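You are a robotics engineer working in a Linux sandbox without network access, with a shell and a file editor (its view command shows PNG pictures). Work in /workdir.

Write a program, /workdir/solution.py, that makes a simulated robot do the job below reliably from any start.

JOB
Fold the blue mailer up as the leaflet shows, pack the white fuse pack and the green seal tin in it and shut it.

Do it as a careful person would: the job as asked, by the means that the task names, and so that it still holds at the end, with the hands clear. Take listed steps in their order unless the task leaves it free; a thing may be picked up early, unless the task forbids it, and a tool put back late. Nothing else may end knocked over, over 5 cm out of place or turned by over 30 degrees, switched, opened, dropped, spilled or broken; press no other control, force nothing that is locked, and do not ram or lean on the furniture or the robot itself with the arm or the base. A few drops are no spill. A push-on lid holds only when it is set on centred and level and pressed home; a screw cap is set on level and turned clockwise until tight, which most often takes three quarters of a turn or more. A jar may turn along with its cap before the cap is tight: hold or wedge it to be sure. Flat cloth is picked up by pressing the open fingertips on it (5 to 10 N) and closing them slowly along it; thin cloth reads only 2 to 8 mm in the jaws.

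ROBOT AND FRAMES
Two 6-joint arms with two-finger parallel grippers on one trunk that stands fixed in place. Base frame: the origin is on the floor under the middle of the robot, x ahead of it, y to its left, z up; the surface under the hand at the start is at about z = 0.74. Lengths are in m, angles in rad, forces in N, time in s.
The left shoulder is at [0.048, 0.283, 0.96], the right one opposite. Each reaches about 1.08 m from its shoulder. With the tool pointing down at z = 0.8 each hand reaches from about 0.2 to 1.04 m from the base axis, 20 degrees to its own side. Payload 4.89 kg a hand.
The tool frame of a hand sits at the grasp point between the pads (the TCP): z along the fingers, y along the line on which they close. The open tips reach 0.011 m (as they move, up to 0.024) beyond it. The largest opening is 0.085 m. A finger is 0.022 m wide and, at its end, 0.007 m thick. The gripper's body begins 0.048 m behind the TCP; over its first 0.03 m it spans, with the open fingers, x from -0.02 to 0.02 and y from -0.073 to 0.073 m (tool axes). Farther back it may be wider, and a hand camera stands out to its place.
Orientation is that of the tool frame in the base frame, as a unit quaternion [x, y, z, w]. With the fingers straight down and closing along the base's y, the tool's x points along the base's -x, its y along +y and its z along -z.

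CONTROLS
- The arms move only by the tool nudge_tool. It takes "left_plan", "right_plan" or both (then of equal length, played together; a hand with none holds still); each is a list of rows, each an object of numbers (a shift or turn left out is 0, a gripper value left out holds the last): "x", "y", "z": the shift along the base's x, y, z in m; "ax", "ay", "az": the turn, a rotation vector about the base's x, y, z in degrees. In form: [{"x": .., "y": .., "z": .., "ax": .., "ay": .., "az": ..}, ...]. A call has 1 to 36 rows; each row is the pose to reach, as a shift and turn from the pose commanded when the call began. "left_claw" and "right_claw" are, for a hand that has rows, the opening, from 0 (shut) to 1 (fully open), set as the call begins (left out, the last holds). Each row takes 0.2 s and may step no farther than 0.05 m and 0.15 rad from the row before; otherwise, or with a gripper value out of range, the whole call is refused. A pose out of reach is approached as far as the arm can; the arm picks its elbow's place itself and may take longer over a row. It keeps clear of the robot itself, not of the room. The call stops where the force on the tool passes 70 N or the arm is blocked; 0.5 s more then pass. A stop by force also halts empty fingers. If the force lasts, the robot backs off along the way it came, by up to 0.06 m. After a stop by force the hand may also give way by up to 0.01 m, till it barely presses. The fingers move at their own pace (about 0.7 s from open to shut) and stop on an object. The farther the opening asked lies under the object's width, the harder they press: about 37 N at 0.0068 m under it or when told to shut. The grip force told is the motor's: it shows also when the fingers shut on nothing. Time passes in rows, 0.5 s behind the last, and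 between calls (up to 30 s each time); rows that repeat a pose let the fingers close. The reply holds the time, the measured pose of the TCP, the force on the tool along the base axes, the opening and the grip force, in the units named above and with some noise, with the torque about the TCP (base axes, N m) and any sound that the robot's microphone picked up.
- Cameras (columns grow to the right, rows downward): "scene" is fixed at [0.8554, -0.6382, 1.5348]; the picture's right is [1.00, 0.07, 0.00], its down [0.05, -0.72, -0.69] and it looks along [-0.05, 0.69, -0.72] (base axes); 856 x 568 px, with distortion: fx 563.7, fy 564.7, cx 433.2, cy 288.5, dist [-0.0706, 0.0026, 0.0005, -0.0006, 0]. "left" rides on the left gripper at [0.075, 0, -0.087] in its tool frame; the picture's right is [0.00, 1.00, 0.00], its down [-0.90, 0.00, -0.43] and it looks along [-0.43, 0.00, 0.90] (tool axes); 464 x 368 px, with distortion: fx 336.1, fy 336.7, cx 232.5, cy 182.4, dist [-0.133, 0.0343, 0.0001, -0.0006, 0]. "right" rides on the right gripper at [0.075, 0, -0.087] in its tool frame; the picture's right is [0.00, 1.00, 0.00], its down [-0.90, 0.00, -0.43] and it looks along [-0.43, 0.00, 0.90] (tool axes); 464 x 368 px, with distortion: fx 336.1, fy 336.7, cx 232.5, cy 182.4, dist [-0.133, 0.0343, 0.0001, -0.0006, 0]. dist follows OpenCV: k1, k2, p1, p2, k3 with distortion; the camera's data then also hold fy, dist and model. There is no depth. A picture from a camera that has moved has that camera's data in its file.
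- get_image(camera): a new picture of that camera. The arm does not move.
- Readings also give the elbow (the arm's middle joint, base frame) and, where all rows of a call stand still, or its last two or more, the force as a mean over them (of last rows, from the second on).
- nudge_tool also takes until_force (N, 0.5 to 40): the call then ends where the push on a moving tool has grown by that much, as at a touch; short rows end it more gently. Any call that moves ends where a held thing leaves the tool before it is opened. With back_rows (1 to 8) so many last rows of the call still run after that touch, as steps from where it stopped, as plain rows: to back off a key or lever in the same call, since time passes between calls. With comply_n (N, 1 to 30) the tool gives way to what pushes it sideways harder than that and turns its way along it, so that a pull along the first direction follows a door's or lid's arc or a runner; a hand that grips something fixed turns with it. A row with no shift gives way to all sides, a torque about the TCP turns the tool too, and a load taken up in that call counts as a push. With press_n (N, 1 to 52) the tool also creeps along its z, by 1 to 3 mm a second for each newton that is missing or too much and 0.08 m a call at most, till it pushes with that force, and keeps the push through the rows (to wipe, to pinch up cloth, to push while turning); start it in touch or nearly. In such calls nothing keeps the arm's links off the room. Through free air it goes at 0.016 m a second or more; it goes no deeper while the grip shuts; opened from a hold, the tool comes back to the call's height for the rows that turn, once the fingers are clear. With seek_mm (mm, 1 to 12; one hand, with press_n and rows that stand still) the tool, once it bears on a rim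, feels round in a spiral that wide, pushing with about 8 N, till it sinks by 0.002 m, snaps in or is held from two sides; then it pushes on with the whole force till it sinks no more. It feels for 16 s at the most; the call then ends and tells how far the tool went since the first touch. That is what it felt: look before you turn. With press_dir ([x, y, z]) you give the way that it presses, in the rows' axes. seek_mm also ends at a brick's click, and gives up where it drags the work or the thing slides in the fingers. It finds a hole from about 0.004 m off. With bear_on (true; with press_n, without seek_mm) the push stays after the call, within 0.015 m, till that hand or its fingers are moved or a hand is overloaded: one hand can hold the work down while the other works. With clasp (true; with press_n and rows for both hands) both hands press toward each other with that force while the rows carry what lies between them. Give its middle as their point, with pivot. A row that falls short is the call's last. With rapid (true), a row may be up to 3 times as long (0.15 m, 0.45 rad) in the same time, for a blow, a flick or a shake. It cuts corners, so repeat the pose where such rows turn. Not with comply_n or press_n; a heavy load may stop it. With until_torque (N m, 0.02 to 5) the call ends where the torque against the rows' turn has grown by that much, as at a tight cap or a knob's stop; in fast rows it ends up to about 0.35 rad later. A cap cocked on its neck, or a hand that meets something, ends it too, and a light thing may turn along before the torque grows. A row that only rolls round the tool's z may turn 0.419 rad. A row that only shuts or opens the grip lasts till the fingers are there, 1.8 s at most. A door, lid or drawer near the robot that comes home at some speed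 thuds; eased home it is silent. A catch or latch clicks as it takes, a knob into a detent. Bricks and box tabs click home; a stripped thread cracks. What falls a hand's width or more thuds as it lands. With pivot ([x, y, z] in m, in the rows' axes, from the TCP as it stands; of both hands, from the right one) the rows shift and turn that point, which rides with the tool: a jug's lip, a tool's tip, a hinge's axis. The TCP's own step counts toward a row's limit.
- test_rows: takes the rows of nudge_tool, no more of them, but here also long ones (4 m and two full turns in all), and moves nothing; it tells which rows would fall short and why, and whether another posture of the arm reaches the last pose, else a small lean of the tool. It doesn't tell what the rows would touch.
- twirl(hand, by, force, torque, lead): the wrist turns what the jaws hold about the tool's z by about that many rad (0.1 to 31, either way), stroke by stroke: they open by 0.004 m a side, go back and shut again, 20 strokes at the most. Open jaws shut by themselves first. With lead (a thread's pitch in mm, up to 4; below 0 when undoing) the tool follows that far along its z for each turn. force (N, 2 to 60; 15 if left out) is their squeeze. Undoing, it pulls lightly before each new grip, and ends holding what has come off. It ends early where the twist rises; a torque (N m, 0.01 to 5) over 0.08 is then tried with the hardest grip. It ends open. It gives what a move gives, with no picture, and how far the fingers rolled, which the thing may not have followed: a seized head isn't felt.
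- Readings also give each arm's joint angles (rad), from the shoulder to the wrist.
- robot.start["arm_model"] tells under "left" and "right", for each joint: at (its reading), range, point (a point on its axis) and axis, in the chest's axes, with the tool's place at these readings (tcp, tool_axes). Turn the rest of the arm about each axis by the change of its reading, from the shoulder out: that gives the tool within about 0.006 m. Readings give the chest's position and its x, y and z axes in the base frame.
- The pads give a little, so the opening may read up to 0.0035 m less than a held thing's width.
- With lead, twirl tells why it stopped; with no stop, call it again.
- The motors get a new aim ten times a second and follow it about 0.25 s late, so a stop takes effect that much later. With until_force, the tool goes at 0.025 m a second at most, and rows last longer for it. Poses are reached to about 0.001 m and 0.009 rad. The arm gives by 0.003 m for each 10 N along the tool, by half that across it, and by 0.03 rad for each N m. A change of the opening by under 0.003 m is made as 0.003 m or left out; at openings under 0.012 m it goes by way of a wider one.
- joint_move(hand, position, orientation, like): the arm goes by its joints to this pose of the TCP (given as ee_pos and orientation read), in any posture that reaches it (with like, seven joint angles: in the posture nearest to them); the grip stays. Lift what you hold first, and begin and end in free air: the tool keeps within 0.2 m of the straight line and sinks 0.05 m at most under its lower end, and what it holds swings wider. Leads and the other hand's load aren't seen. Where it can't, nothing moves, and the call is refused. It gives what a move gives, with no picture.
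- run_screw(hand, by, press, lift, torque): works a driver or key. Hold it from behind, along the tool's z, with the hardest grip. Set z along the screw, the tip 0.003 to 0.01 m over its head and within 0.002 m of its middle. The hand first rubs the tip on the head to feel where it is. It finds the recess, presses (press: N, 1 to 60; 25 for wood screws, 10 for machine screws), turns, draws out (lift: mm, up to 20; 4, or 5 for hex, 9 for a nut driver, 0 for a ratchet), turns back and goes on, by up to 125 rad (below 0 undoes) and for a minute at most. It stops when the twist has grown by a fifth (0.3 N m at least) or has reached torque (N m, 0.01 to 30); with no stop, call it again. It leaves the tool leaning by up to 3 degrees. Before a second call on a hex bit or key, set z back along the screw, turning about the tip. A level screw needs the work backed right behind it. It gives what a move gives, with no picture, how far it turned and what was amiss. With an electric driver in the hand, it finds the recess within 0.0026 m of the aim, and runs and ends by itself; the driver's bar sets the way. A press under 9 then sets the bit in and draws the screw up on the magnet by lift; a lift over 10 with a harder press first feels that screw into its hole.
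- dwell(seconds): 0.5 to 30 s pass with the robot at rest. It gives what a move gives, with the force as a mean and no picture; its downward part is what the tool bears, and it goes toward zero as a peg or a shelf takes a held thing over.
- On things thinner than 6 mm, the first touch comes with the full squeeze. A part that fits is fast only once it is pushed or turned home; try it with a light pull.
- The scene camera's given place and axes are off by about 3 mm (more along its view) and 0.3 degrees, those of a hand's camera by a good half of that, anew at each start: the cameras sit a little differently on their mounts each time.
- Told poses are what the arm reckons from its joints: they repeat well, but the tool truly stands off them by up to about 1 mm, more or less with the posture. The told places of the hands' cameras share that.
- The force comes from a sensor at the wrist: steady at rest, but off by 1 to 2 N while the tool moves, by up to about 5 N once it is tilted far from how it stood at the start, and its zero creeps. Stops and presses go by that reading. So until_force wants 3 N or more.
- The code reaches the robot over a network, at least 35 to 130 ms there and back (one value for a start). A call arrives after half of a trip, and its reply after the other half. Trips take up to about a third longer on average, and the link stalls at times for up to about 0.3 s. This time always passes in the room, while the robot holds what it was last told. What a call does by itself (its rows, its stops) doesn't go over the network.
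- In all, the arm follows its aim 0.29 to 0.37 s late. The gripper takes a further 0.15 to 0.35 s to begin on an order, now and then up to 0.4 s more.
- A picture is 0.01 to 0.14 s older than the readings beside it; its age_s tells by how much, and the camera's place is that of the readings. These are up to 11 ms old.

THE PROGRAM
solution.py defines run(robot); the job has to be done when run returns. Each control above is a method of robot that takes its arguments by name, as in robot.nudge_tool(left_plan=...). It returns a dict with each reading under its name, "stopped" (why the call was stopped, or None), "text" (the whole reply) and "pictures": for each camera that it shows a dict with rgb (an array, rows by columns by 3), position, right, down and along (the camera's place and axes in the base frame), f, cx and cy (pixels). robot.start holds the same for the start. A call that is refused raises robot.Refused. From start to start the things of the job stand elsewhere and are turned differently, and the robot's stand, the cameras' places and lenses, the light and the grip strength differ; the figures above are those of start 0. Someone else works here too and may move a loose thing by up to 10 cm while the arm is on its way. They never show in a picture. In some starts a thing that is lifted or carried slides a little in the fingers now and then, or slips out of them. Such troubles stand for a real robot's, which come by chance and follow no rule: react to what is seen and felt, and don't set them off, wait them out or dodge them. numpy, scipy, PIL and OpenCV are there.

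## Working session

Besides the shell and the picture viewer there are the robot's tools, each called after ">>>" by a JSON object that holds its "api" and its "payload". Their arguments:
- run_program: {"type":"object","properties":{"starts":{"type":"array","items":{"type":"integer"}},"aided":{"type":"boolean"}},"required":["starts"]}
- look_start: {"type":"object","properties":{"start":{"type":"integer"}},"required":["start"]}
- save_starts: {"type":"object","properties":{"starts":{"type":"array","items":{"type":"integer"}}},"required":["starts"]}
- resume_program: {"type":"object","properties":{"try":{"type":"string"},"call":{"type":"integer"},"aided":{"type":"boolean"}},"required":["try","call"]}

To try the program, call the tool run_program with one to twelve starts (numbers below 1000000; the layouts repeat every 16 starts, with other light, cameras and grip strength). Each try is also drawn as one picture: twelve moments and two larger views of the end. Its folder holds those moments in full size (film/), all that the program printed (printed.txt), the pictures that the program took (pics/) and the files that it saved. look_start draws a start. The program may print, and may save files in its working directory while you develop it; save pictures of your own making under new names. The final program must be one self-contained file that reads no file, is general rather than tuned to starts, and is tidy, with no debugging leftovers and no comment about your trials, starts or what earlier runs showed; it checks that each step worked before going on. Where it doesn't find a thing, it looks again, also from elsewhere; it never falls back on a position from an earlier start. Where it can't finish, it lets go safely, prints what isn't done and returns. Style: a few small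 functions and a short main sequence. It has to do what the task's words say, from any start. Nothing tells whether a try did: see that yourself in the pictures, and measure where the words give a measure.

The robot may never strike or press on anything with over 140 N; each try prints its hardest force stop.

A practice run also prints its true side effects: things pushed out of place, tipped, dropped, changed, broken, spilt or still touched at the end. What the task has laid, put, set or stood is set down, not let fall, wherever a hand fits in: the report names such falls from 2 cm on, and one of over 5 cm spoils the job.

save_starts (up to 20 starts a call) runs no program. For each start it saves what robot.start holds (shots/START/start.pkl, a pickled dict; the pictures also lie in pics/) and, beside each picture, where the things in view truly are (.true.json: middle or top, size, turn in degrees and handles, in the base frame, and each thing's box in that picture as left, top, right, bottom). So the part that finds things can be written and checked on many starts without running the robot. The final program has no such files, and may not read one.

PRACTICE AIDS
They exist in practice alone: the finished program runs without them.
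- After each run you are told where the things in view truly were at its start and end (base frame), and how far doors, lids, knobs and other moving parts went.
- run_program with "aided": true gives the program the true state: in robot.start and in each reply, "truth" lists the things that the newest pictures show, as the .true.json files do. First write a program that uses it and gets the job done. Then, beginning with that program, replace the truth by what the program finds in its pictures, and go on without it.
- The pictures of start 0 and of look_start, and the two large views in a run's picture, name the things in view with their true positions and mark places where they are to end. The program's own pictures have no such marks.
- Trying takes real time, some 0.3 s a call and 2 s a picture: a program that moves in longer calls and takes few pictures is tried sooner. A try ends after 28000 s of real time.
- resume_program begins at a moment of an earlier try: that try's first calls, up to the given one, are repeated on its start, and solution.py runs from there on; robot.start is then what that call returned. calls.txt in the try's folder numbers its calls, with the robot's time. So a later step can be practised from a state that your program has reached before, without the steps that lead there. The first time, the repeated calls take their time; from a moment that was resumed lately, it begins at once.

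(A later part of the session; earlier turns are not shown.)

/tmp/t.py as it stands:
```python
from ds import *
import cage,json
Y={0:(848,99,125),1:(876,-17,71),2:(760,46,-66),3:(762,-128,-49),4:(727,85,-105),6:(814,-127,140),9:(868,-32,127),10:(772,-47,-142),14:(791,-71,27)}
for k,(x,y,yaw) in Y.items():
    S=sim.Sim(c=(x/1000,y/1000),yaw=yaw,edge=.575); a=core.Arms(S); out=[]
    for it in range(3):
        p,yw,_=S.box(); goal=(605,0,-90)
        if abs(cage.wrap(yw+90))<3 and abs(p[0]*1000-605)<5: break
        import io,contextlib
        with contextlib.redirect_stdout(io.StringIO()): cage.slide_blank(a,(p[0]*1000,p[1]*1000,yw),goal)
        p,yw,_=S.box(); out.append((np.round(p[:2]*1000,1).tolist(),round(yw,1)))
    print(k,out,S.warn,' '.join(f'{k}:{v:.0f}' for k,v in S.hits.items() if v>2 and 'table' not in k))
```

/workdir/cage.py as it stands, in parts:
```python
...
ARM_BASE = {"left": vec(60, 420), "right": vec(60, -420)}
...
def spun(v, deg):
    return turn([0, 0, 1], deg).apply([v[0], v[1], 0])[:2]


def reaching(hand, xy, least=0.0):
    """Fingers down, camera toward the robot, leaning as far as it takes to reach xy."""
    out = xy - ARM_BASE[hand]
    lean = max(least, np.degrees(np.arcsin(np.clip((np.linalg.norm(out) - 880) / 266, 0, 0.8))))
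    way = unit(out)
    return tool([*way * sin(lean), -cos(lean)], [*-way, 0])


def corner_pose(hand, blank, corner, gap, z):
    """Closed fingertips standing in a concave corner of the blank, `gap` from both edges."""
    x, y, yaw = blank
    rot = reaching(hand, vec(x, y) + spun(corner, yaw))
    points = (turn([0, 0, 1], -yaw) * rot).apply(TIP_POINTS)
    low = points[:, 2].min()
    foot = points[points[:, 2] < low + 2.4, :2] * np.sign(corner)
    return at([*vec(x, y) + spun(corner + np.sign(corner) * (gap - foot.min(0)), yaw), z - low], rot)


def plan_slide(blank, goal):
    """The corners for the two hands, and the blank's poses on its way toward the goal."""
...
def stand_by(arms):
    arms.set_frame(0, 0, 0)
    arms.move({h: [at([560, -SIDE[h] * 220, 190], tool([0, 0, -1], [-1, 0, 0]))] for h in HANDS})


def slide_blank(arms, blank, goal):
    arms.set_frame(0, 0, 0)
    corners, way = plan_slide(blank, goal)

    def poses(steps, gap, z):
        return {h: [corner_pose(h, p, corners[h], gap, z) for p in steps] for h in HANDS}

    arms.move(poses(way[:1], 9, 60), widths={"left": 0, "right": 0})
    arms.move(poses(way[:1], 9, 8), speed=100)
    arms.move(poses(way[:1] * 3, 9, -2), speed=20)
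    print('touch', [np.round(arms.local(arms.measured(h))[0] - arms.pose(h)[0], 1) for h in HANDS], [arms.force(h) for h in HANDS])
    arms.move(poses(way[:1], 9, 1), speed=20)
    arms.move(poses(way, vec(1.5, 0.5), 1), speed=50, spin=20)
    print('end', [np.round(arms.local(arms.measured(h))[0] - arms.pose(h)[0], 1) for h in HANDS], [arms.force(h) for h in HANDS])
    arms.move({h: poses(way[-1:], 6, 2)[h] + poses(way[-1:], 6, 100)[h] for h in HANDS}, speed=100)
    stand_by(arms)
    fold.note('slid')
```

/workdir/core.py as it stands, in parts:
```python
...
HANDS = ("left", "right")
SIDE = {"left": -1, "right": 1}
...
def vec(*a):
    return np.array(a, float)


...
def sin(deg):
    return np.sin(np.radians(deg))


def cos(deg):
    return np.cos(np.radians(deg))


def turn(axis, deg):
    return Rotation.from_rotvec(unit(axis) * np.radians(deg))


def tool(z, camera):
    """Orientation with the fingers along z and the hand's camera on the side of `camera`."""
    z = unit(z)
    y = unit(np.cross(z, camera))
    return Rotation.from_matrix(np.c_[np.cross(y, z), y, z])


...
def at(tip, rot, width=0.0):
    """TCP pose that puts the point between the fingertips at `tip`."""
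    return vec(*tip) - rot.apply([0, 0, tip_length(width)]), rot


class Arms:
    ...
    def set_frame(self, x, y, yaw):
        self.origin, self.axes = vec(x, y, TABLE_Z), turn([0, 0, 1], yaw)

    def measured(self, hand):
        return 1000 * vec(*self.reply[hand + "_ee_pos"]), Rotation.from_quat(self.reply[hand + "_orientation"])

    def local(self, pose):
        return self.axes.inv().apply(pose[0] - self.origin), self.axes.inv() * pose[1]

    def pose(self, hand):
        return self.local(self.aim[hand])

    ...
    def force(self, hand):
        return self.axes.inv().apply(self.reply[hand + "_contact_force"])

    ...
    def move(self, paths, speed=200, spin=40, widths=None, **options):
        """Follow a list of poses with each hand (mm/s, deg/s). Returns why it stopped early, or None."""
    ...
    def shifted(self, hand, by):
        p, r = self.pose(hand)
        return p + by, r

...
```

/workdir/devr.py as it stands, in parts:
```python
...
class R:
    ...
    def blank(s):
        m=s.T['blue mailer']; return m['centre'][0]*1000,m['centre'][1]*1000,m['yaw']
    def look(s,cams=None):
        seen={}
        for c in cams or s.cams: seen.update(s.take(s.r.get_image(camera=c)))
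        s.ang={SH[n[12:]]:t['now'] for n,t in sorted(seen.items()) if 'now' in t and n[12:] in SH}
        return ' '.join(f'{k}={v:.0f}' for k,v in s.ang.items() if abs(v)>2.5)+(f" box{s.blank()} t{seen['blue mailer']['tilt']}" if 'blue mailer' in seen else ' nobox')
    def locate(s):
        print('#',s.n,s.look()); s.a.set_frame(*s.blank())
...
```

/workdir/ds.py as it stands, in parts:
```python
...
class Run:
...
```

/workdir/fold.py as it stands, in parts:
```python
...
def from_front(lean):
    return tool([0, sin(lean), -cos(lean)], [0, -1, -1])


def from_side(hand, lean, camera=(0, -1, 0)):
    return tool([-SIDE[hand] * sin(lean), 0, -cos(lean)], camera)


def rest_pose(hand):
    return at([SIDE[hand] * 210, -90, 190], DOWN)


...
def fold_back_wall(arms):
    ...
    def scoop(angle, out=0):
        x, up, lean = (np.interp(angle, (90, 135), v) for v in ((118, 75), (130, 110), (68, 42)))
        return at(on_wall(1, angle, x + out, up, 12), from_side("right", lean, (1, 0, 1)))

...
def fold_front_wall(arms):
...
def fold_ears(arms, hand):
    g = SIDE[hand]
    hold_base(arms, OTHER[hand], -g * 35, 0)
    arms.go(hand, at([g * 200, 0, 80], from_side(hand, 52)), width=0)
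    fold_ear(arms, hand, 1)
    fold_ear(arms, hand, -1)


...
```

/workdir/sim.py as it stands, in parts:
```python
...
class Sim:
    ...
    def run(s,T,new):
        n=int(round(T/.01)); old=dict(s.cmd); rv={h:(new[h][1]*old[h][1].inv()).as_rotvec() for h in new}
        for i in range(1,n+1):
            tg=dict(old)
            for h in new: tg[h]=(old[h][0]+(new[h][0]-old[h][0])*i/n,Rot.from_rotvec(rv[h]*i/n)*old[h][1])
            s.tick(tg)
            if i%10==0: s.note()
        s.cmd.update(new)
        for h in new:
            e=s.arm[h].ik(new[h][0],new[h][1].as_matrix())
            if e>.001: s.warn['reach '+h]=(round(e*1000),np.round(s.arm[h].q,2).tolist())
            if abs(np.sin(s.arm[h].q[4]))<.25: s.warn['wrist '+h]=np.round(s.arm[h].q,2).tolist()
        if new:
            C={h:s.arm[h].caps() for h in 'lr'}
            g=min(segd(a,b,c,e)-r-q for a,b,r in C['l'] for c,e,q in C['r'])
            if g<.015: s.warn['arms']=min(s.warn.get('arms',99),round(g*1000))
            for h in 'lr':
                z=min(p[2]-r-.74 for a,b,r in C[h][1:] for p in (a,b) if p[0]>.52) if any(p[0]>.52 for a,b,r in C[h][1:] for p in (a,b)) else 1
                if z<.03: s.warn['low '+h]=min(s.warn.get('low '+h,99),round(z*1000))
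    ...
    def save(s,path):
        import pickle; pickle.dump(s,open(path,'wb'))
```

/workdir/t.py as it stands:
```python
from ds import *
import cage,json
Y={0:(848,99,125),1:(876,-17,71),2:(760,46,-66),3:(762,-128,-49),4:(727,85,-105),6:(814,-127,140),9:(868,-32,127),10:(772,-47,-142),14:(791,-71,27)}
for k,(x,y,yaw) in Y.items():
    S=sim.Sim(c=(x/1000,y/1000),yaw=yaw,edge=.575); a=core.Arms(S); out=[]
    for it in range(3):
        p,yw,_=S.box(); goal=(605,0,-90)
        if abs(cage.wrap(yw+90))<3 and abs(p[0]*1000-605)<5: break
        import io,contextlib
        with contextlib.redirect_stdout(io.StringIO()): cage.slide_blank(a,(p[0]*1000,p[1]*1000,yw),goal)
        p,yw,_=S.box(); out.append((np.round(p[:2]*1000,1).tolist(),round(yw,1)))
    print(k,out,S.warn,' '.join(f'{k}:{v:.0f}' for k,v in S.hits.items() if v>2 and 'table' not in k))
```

```bash
cd /workdir; python - <<'EOF'
s=open('fold.py').read()
s=s.replace('from_side("right", lean, (1, 0, 1))','from_side("right", lean, (-1, 0, 1))')
open('fold.py','w').write(s)
s=open('cage.py').read()
a=s.index('def reaching'); b=s.index('    points = ')
s=s[:a]+'''def reaching(hand, xy, camera):
    """Fingers down with the camera toward the azimuth `camera`, leaning as far as it takes to reach xy."""
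    out = xy - ARM_BASE[hand]
    lean = np.degrees(np.arcsin(np.clip((np.linalg.norm(out) - 895) / 266, 0, 0.8)))
    return turn([out[1], -out[0], 0], lean) * tool([0, 0, -1], [cos(camera), sin(camera), 0])


def corner_pose(hand, blank, corner, camera, gap, z):
    """Closed fingertips standing in a concave corner of the blank, `gap` from both edges."""
    x, y, yaw = blank
    rot = reaching(hand, vec(x, y) + spun(corner, yaw), yaw + camera)
'''+s[b:]
s=s.replace("corner_pose(h, p, corners[h], gap, z)","corner_pose(h, p, corners[h], camera, gap, z)")
s=s.replace("    def poses(steps","    camera = 90 if cos((way[0][2] + way[-1][2]) / 2 + 90) < 0 else -90\n\n    def poses(steps")
a=s.index("    arms.move(poses(way[:1] * 3"); b=s.index("    print('end'")
s=s[:a]+'''    arms.move(poses(way[:1], 9, 0.8), speed=30)
    arms.move(poses(way[:1], vec(1.5, 0.5), 0.8), speed=15)
    arms.move(poses(way, vec(1.5, 0.5), 0.8), speed=35, spin=20)
'''+s[b:]
open('cage.py','w').write(s)
s=open('sim.py').read()
s=s.replace("            if abs(np.sin(","            if abs(s.arm[h].q[5])>2.75: s.warn['q6 '+h]=round(s.arm[h].q[5],2)\n            if abs(np.sin(")
open('sim.py','w').write(s)
EOF
python t.py | cut -c1-200
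python - <<'EOF'
from ds import *
r=Run(); r.only=(); fold.fold_back_wall(r.a); r.S.save('view/s1.pk')
EOF
cat > solution.py <<'EOF'
import sys; sys.path.insert(0,'/workdir')
from devr import *
import cage
def run(robot):
    r=R(robot,looks=('under','set','ear over','ear','back wall','front wall','slid')); a=r.a
    cage.stand_by(a); r.locate()
    cage.slide_blank(a,r.blank(),(612,0,-90))
    a.set_frame(*r.blank())
    fold.fold_back_wall(a); a.set_frame(*r.blank())
    fold.fold_front_wall(a); a.set_frame(*r.blank())
    fold.fold_ears(a,'right')
EOF
```

```text
0 [([639.4, 51.0], np.float64(-156.4)), ([605.0, 1.7], np.float64(-90.2))] {} 
1 [([639.4, -51.0], np.float64(-23.6)), ([605.0, -1.7], np.float64(-89.8))] {} 
2 [([605.0, -1.7], np.float64(-89.8))] {} 
3 [([605.0, -1.7], np.float64(-89.8))] {} 
4 [([605.0, 1.7], np.float64(-90.2))] {} 
6 [([639.4, 51.0], np.float64(-156.4)), ([605.0, 1.7], np.float64(-90.2))] {} r.pad-|Ro:3
9 [([639.4, 51.0], np.float64(-156.4)), ([605.0, 1.7], np.float64(-90.2))] {} 
10 [([605.0, 1.7], np.float64(-90.2))] {} 
14 [([639.4, -51.0], np.float64(-23.6)), ([605.0, -1.7], np.float64(-89.8))] {} 
seesaw     | box [-0.  -0.8] 0.0 t11  
       
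under      | box [-0.  -0.9] 0.0 t12  
       
off        | box [-0.1 -0.9] 0.0 t11  
       
held      B=12 lid=6 Rw=10 | box [-0.2 -0.5] 0.1 t0  
       r.fing-|Rw:2 l.pad+|base:11 l.pad-|base:11
raised    B=57 lid=6 Rw=8 | box [-0.3 -0.7] 0.1 t0  
       l.pad+|base:11 l.pad-|base:11 r.fing-|Rw:2
raised    B=96 lid=6 Rw=5 | box [-0.3 -0.9] 0.0 t0  
       l.pad+|base:11 l.pad-|base:11 r.fing-|Rw:2
over      B=137 lid=3 | box [-2.1 -1.2] 0.0 t0  
       l.pad+|base:11 l.pad-|base:11 r.fing-|Rw:5 r.knu-|Rw:12 r.pad-|lid:3 l.bbox|lid:1
set       B=136 lid=4 | box [-2.4 -2.2] -0.9 t0  
       l.pad+|base:11 l.pad-|base:11 l.bbox|lid:1 r.pad-|lid:2 r.fing-|Rw:3
back wall B=79 | box [-2.4 -2.1] -0.9 t0  
       l.pad+|base:11 l.pad-|base:11 r.fing-|Rw:1 r.knu-|Rw:2
```

>>> {"api": "run_program", "payload": {"starts": [13], "aided": true}}

```text
start 13: the program ran to its end; ended at 174 s after 65 calls; force stops 0; side effects: kit box is still touched; picture: runs/018_start13/film.png
truly, at the start (base frame, m): blue mailer middle [0.75, -0.007, 0.741], turned -93.0 degrees; white fuse pack middle [0.749, 0.314, 0.749], turned 180.0 degrees; blue mailer inside top [0.754, -0.007, 0.743], turned -93.0 degrees; green seal tin middle [0.734, -0.315, 0.749], turned -176.0 degrees; blue mailer left inner wall middle [0.761, 0.192, 0.741], turned to 0.0 degrees (shut 90.0, open 0.0); blue mailer left wall top middle [0.759, 0.158, 0.741], turned to 0.0 degrees (shut 90.0, open 0.0); blue mailer left front ear middle [0.668, 0.119, 0.741], turned to -0.0 degrees (shut 90.0, open 0.0); blue mailer left outer wall middle [0.758, 0.123, 0.741], turned to -0.0 degrees (shut 90.0, open 0.0); blue mailer right front ear middle [0.655, -0.123, 0.741], turned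 to -0.0 degrees (shut 90.0, open 0.0); blue mailer right inner wall middle [0.74, -0.206, 0.741], turned to 0.0 degrees (shut 90.0, open 0.0); blue mailer left back ear middle [0.846, 0.109, 0.741], turned to 0.0 degrees (shut 90.0, open 0.0); blue mailer right wall top middle [0.741, -0.171, 0.741], turned to 0.0 degrees (shut 90.0, open 0.0); blue mailer right outer wall middle [0.743, -0.137, 0.741], turned to -0.0 degrees (shut 90.0, open 0.0); blue mailer front wall middle [0.66, -0.002, 0.741], turned to 0.0 degrees (shut 90.0, open 0.0); blue mailer left lid wing middle [0.936, 0.094, 0.741], turned to 0.0 degrees (shut 90.0, open 0.0); blue mailer right back ear middle [0.833, -0.133, 0.741], turned to 0.0 degrees (shut 90.0, open 0.0)
truly, at the end (base frame, m): blue mailer middle [0.64, -0.01, 0.741], turned -91.0 degrees; white fuse pack middle [0.749, 0.314, 0.749], turned 180.0 degrees; blue mailer inside top [0.644, -0.01, 0.743], turned -91.0 degrees; green seal tin middle [0.734, -0.315, 0.749], turned -176.0 degrees; blue mailer right inner wall middle [0.638, -0.209, 0.742], turned to -0.0 degrees (shut 90.0, open 0.0); blue mailer back wall middle [0.709, -0.011, 0.772], turned to 71.6 degrees (shut 90.0, open 0.0); blue mailer right wall top middle [0.638, -0.175, 0.742], turned to -0.0 degrees (shut 90.0, open 0.0); blue mailer left outer wall middle [0.641, 0.12, 0.742], turned to 0.0 degrees (shut 90.0, open 0.0); blue mailer front wall middle [0.549, -0.009, 0.741], turned to -1.2 degrees (shut 90.0, open 0.0); blue mailer left back ear middle [0.71, 0.111, 0.77], turned to -1.2 degrees (shut 90.0, open 0.0); blue mailer right outer wall middle [0.638, -0.14, 0.742], turned to 0.0 degrees (shut 90.0, open 0.0); blue mailer left front ear middle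 [0.552, 0.112, 0.741], turned to -0.0 degrees (shut 90.0, open 0.0); blue mailer left wall top middle [0.641, 0.155, 0.742], turned to 0.3 degrees (shut 90.0, open 0.0); blue mailer right back ear middle [0.682, -0.105, 0.778], turned to 90.7 degrees (shut 90.0, open 0.0); blue mailer lid middle [0.736, -0.011, 0.856], turned to 1.1 degrees (shut 90.0, open 0.0); blue mailer right lid wing middle [0.73, -0.121, 0.858], turned to 12.0 degrees (shut 90.0, open 0.0)
truly, parts that move: blue mailer left inner wall turns from 90 (shut) to 0 (open) degrees: 0 at the start, 0 to 0 on the way, 0 at the end; blue mailer left wall top turns from 90 (shut) to 0 (open) degrees: 0 at the start, 0 to 0.4 on the way, 0.3 at the end; blue mailer left front ear turns from 90 (shut) to 0 (open) degrees: -0 at the start, -0 to -0 on the way, -0 at the end; blue mailer left outer wall turns from 90 (shut) to 0 (open) degrees: -0 at the start, -0 to 0.2 on the way, 0 at the end; blue mailer right front ear turns from 90 (shut) to 0 (open) degrees: -0 at the start, -1.7 to -0 on the way, -1 at the end; blue mailer right inner wall turns from 90 (shut) to 0 (open) degrees: 0 at the start, 0 to 0 on the way, -0 at the end; blue mailer left back ear turns from 90 (shut) to 0 (open) degrees: 0 at the start, -1.3 to 0.1 on the way, -1.2 at the end; blue mailer right wall top turns from 90 (shut) to 0 (open) degrees: 0 at the start, 0 to 0 on the way, -0 at the end
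# 1  box(750.0, -7.0, -93.0) t0
end [array([ 0.5, -0.3,  2.1]), array([-0.6,  0.2, -0.5])] [array([ 2.1, -0.5,  4. ]), array([-0.1, -0.3, -0.1])]
9 slid l[ 0 -1  0] r[0 0 0]  box(631.0, -4.0, -85.0) t0
12 seesaw l[-1 -1  2] r[1 1 1] 
13 under l[-1 -2  3] r[1 2 0] F=-4 box(638.0, -10.0, -91.0) t14
15 off l[-1 -1  1] r[1 1 0] 
19 held l[-1  1 23] r[ 2  2 -1] 
20 raised l[-2  2 23] r[ 2  3 -1] 
21 raised l[-1  1 23] r[2 2 0] 
22 over l[-1  1 24] r[0 3 2] 
23 set l[-3 -1 26] r[1 3 2] B=136 lid=7 Rw=12 box(639.0, -10.0, -90.0) t0
27 back wall l[0 0 0] r[0 1 0] Rw=12 box(638.0, -10.0, -90.0) t0
   STOP None {'right hand out of reach, approached as far as the arm can': "row 8 (row 8: the arm would meet the robot's body; short by 0.026 m and 0.0 rad)"} right hand would fall short: row 1, 2, 3, 4, 5, 6, 7, 8, 9, 10, 11, 12 (row 1: the arm would meet the robot's body; short by 0.037 m and 0.14 rad; another posture of the arm reaches the last pose)
33 below l[-2 -5 20] r[1 0 0] 
   STOP None {'right hand out of reach, approached as far as the arm can': "row 1 (row 1: the arm would meet the robot's body; short by 0.007 m and 0.0 rad)"} right hand would fall short: row 1, 2, 3, 4, 5, 6, 7, 8, 9, 10, 11, 12, 13, 14, 15, 16, 17, 18 (row 1: the arm would meet the robot's body; short by 0.008 m and 0.0 rad; another posture of the arm reaches the last pose)
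34 raised l[-2 -6 20] r[1 0 0] 
35 over l[-2 -5 20] r[0 0 1] 
36 set l[-2 -4 20] r[0 0 0] B=78 box(639.0, -10.0, -90.0) t0
41 front wall l[0 0 0] r[0 0 0] Rw=12 box(639.0, -10.0, -90.0) t0
49 ear 45 l[-1 -4 21] r[1 2 0] 
50 ear 90 l[-1 -4 21] r[1 1 0] 
51 ear over l[-1 -4 21] r[1 0 1] B=72 Rbe=155 Rw=12 box(639.0, -10.0, -90.0) t0
54 ear l[-1 -3 20] r[0 1 0] B=72 Rbe=91 Rw=12 box(639.0, -10.0, -91.0) t0
57 ear 45 l[-1 -3 20] r[0 1 0] 
58 ear 90 l[-1 -3 21] r[1 0 0] 
59 ear over l[-1 -4 20] r[0 2 0] B=72 Rbe=91 box(640.0, -10.0, -91.0) t0
62 ear l[-1 -3 21] r[0 1 0] B=72 Rbe=91 Rw=12 box(640.0, -10.0, -91.0) t0
```

```bash
cd /workdir; cat > solution.py <<'EOF'
import sys; sys.path.insert(0,'/workdir')
from devr import *
import cage
from core import *
def run(robot):
    r=R(robot); a=r.a
    r.locate(); a.set_frame(0,0,0); b=r.blank()
    corners,way=cage.plan_slide(b,(612,0,-90))
    def poses(steps,gap,z): return {h:[cage.corner_pose(h,p,corners[h],-90,gap,z) for p in steps] for h in HANDS}
    a.move(poses(way[:1],9,60),widths={"left":0,"right":0}); a.move(poses(way[:1],9,5),speed=100); a.move(poses(way[:1],9,.8),speed=20)
    a.move(poses(way[:1],vec(1.5,.5),.8),speed=15); r.look(('left',)); n=0
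    for k in range(1,13):
        a.move(poses([(b[0]-6*k,b[1],b[2])],vec(1.5,.5),.8),speed=35)
        e=[np.round(a.local(a.measured(h))[0]-a.pose(h)[0],1) for h in HANDS]
        print(k,e,[a.force(h) for h in HANDS],r.look(('left',)) if e[0][2]>.4 or k%4==0 else '')
        n+=e[0][2]>.4
        if n>2: break
    a.move({h:[a.shifted(h,[0,0,100])] for h in HANDS}); a.set_frame(605,0,-90)
    a.move({h:[fold.rest_pose(h)] for h in HANDS})
    def test(h,p,R):
        p0,R0=a.aim[h]; p=a.origin+a.axes.apply(at(p,R)[0]); R=a.axes*R
        row=dict(zip(("x","y","z","ax","ay","az"),np.r_[(p-p0)/1000,(R*R0.inv()).as_rotvec(degrees=True)].tolist()))
        t=robot.test_rows(**{h+'_plan':[row]})['text']; return t[t.find('short by'):][:17] if 'short' in t else 'ok'
    for h in HANDS:
      for lean,az in ((40,0),(50,0),(62,0),(50,25),(62,20),(55,40)):
        print(h,lean,az,[test(h,[SIDE[h]*x,y,z],turn([0,0,1],SIDE[h]*az)*fold.from_front(lean)) for x,y,z in ((-30,-95,-5),(40,-105,-28),(40,-145,-28))])
EOF
```

```text
(no output)
```

>>> {"api": "resume_program", "payload": {"try": "runs/016_start13", "call": 1, "aided": true}}

```text
start 13: the program ran to its end; ended at 24 s after 61 calls; force stops 0; side effects: none; picture: runs/019_start13/film.png
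truly, at the start (base frame, m): blue mailer middle [0.75, -0.007, 0.741], turned -93.0 degrees; white fuse pack middle [0.749, 0.314, 0.749], turned 180.0 degrees; blue mailer inside top [0.754, -0.007, 0.743], turned -93.0 degrees; green seal tin middle [0.734, -0.315, 0.749], turned -176.0 degrees; blue mailer left inner wall middle [0.761, 0.192, 0.741], turned to 0.0 degrees (shut 90.0, open 0.0); blue mailer left wall top middle [0.759, 0.158, 0.741], turned to 0.0 degrees (shut 90.0, open 0.0); blue mailer left front ear middle [0.668, 0.119, 0.741], turned to -0.0 degrees (shut 90.0, open 0.0); blue mailer left outer wall middle [0.758, 0.123, 0.741], turned to -0.0 degrees (shut 90.0, open 0.0); blue mailer right front ear middle [0.655, -0.123, 0.741], turned to -0.0 degrees (shut 90.0, open 0.0); blue mailer right inner wall middle [0.74, -0.206, 0.741], turned to 0.0 degrees (shut 90.0, open 0.0); blue mailer left back ear middle [0.846, 0.109, 0.741], turned to 0.0 degrees (shut 90.0, open 0.0); blue mailer right wall top middle [0.741, -0.171, 0.741], turned to 0.0 degrees (shut 90.0, open 0.0); blue mailer right outer wall middle [0.743, -0.137, 0.741], turned to -0.0 degrees (shut 90.0, open 0.0); blue mailer front wall middle [0.66, -0.002, 0.741], turned to 0.0 degrees (shut 90.0, open 0.0); blue mailer left lid wing middle [0.936, 0.094, 0.741], turned to 0.0 degrees (shut 90.0, open 0.0); blue mailer right back ear middle [0.833, -0.133, 0.741], turned to 0.0 degrees (shut 90.0, open 0.0)
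truly, at the end (base frame, m): blue mailer middle [0.685, -0.011, 0.742], turned -90.0 degrees; white fuse pack middle [0.749, 0.314, 0.749], turned 180.0 degrees; blue mailer inside top [0.689, -0.011, 0.743], turned -90.0 degrees; green seal tin middle [0.734, -0.315, 0.749], turned -176.0 degrees; blue mailer right front ear middle [0.595, -0.132, 0.742], turned to 0.0 degrees (shut 90.0, open 0.0); blue mailer left front ear middle [0.596, 0.111, 0.742], turned to 0.0 degrees (shut 90.0, open 0.0); blue mailer right inner wall middle [0.685, -0.21, 0.742], turned to -0.0 degrees (shut 90.0, open 0.0); blue mailer left inner wall middle [0.685, 0.189, 0.742], turned to 0.0 degrees (shut 90.0, open 0.0); blue mailer right wall top middle [0.685, -0.175, 0.742], turned to 0.0 degrees (shut 90.0, open 0.0); blue mailer left wall top middle [0.685, 0.154, 0.741], turned to 0.0 degrees (shut 90.0, open 0.0); blue mailer right outer wall middle [0.685, -0.141, 0.742], turned to 0.0 degrees (shut 90.0, open 0.0); blue mailer left outer wall middle [0.685, 0.119, 0.742], turned to -0.0 degrees (shut 90.0, open 0.0); blue mailer front wall middle [0.595, -0.01, 0.742], turned to -0.0 degrees (shut 90.0, open 0.0); blue mailer right back ear middle [0.774, -0.132, 0.742], turned to 0.0 degrees (shut 90.0, open 0.0); blue mailer left back ear middle [0.774, 0.111, 0.742], turned to 0.1 degrees (shut 90.0, open 0.0); blue mailer back wall middle [0.776, -0.011, 0.742], turned to -0.0 degrees (shut 90.0, open 0.0)
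truly, parts that move: blue mailer left inner wall turns from 90 (shut) to 0 (open) degrees: 0 at the start, 0 to 0 on the way, 0 at the end; blue mailer left wall top turns from 90 (shut) to 0 (open) degrees: 0 at the start, 0 to 0 on the way, 0 at the end; blue mailer left front ear turns from 90 (shut) to 0 (open) degrees: -0 at the start, -0 to -0 on the way, 0 at the end; blue mailer left outer wall turns from 90 (shut) to 0 (open) degrees: -0 at the start, -0 to -0 on the way, -0 at the end; blue mailer right front ear turns from 90 (shut) to 0 (open) degrees: -0 at the start, -0.1 to -0 on the way, 0 at the end; blue mailer right inner wall turns from 90 (shut) to 0 (open) degrees: 0 at the start, 0 to 0 on the way, -0 at the end; blue mailer left back ear turns from 90 (shut) to 0 (open) degrees: 0 at the start, 0 to 0.4 on the way, 0.1 at the end; blue mailer right wall top turns from 90 (shut) to 0 (open) degrees: 0 at the start, 0 to 0 on the way, 0 at the end
# 0  box(750.0, -7.0, -93.0) t0
1 [array([0.1, 0. , 0.3]), array([ 0. , -0.1,  0. ])] [array([ 0.4,  0.5, -0.3]), array([ 0.2, -0.5,  0.5])] 
2 [array([ 0.3,  0.3, -0.1]), array([0.1, 0.5, 1.6])] [array([-0.2, -0.4, -0.4]), array([ 1.5, -0.5,  2.2])] 
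3 [array([ 0.1, -0.2,  0.7]), array([-0.2, -0.3,  1.3])] [array([0.8, 0.1, 0. ]), array([ 2.3, -1.5,  4.3])]  box(736.0, -8.0, -91.0) t0
4 [array([0.3, 0.3, 0.3]), array([0.5, 0.1, 1.5])] [array([0.2, 0. , 0.3]), array([ 1.9, -0.8,  4.3])]  box(731.0, -9.0, -91.0) t0
5 [array([0.2, 0.3, 0.4]), array([0.1, 0.2, 1.4])] [array([0.6, 0.2, 0.7]), array([ 1.3, -0.8,  3.1])] 
6 [array([0.2, 0.2, 0.5]), array([ 0.1, -0. ,  1.7])] [array([ 0.2,  0.1, -0.3]), array([2.6, 0. , 4. ])]  box(719.0, -9.0, -91.0) t0
7 [array([ 0.5,  0.3, -0.1]), array([0.5, 0.1, 1.4])] [array([ 0.8,  1.6, -0.6]), array([ 1.6, -1.7,  5.2])] 
8 [array([ 0.5, -0.5, -0.1]), array([ 0.3, -0.2,  1.6])] [array([ 0.6,  0.6, -0.3]), array([ 2.3, -0.4,  5.2])]  box(708.0, -10.0, -91.0) t0
9 [array([-0. ,  0.4, -0.2]), array([0.7, 0.4, 1.5])] [array([0.6, 0.4, 0. ]), array([ 2.3, -1.3,  4.4])] 
10 [array([-0.1,  0.1, -0.4]), array([-0.1, -0.1,  1.4])] [array([ 0.3, -0.3, -0.3]), array([ 2.9, -0.4,  4.8])] 
11 [array([-0. ,  0.1,  0.3]), array([0.3, 0.6, 1.3])] [array([ 0.4,  0.9, -0.2]), array([ 1.4, -0.7,  4.5])] 
12 [array([ 0.3, -0.2,  0. ]), array([ 0.2, -0.2,  1.4])] [array([0.3, 0.9, 0.1]), array([ 2.4, -1. ,  5.2])]  box(685.0, -10.0, -90.0) t0
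left 40 0 ['ok', 'ok', 'ok']
left 50 0 ['ok', 'ok', 'short by 0.015 m ']
left 62 0 ['ok', 'ok', 'short by 0.049 m ']
left 50 25 ['ok', 'ok', 'ok']
left 62 20 ['ok', 'ok', 'short by 0.046 m ']
left 55 40 ['ok', 'ok', 'ok']
right 40 0 ['ok', 'ok', 'ok']
right 50 0 ['ok', 'ok', 'short by 0.015 m ']
right 62 0 ['ok', 'ok', 'short by 0.049 m ']
right 50 25 ['ok', 'ok', 'ok']
right 62 20 ['ok', 'ok', 'short by 0.046 m ']
right 55 40 ['ok', 'ok', 'ok']
```

```bash
cd /workdir; ls; wc -l *.py
```

```text
__pycache__
cage.py
core.py
dev.py
devr.py
ds.py
fold.py
geo.py
grip_view.py
kin.py
pics
runs
shots
sim.py
solution.py
start0
t.py
view
vis.py
   71 cage.py
  138 core.py
   74 dev.py
   33 devr.py
   21 ds.py
  163 fold.py
   18 geo.py
   18 grip_view.py
   31 kin.py
  155 sim.py
   26 solution.py
   12 t.py
   20 vis.py
  780 total
```

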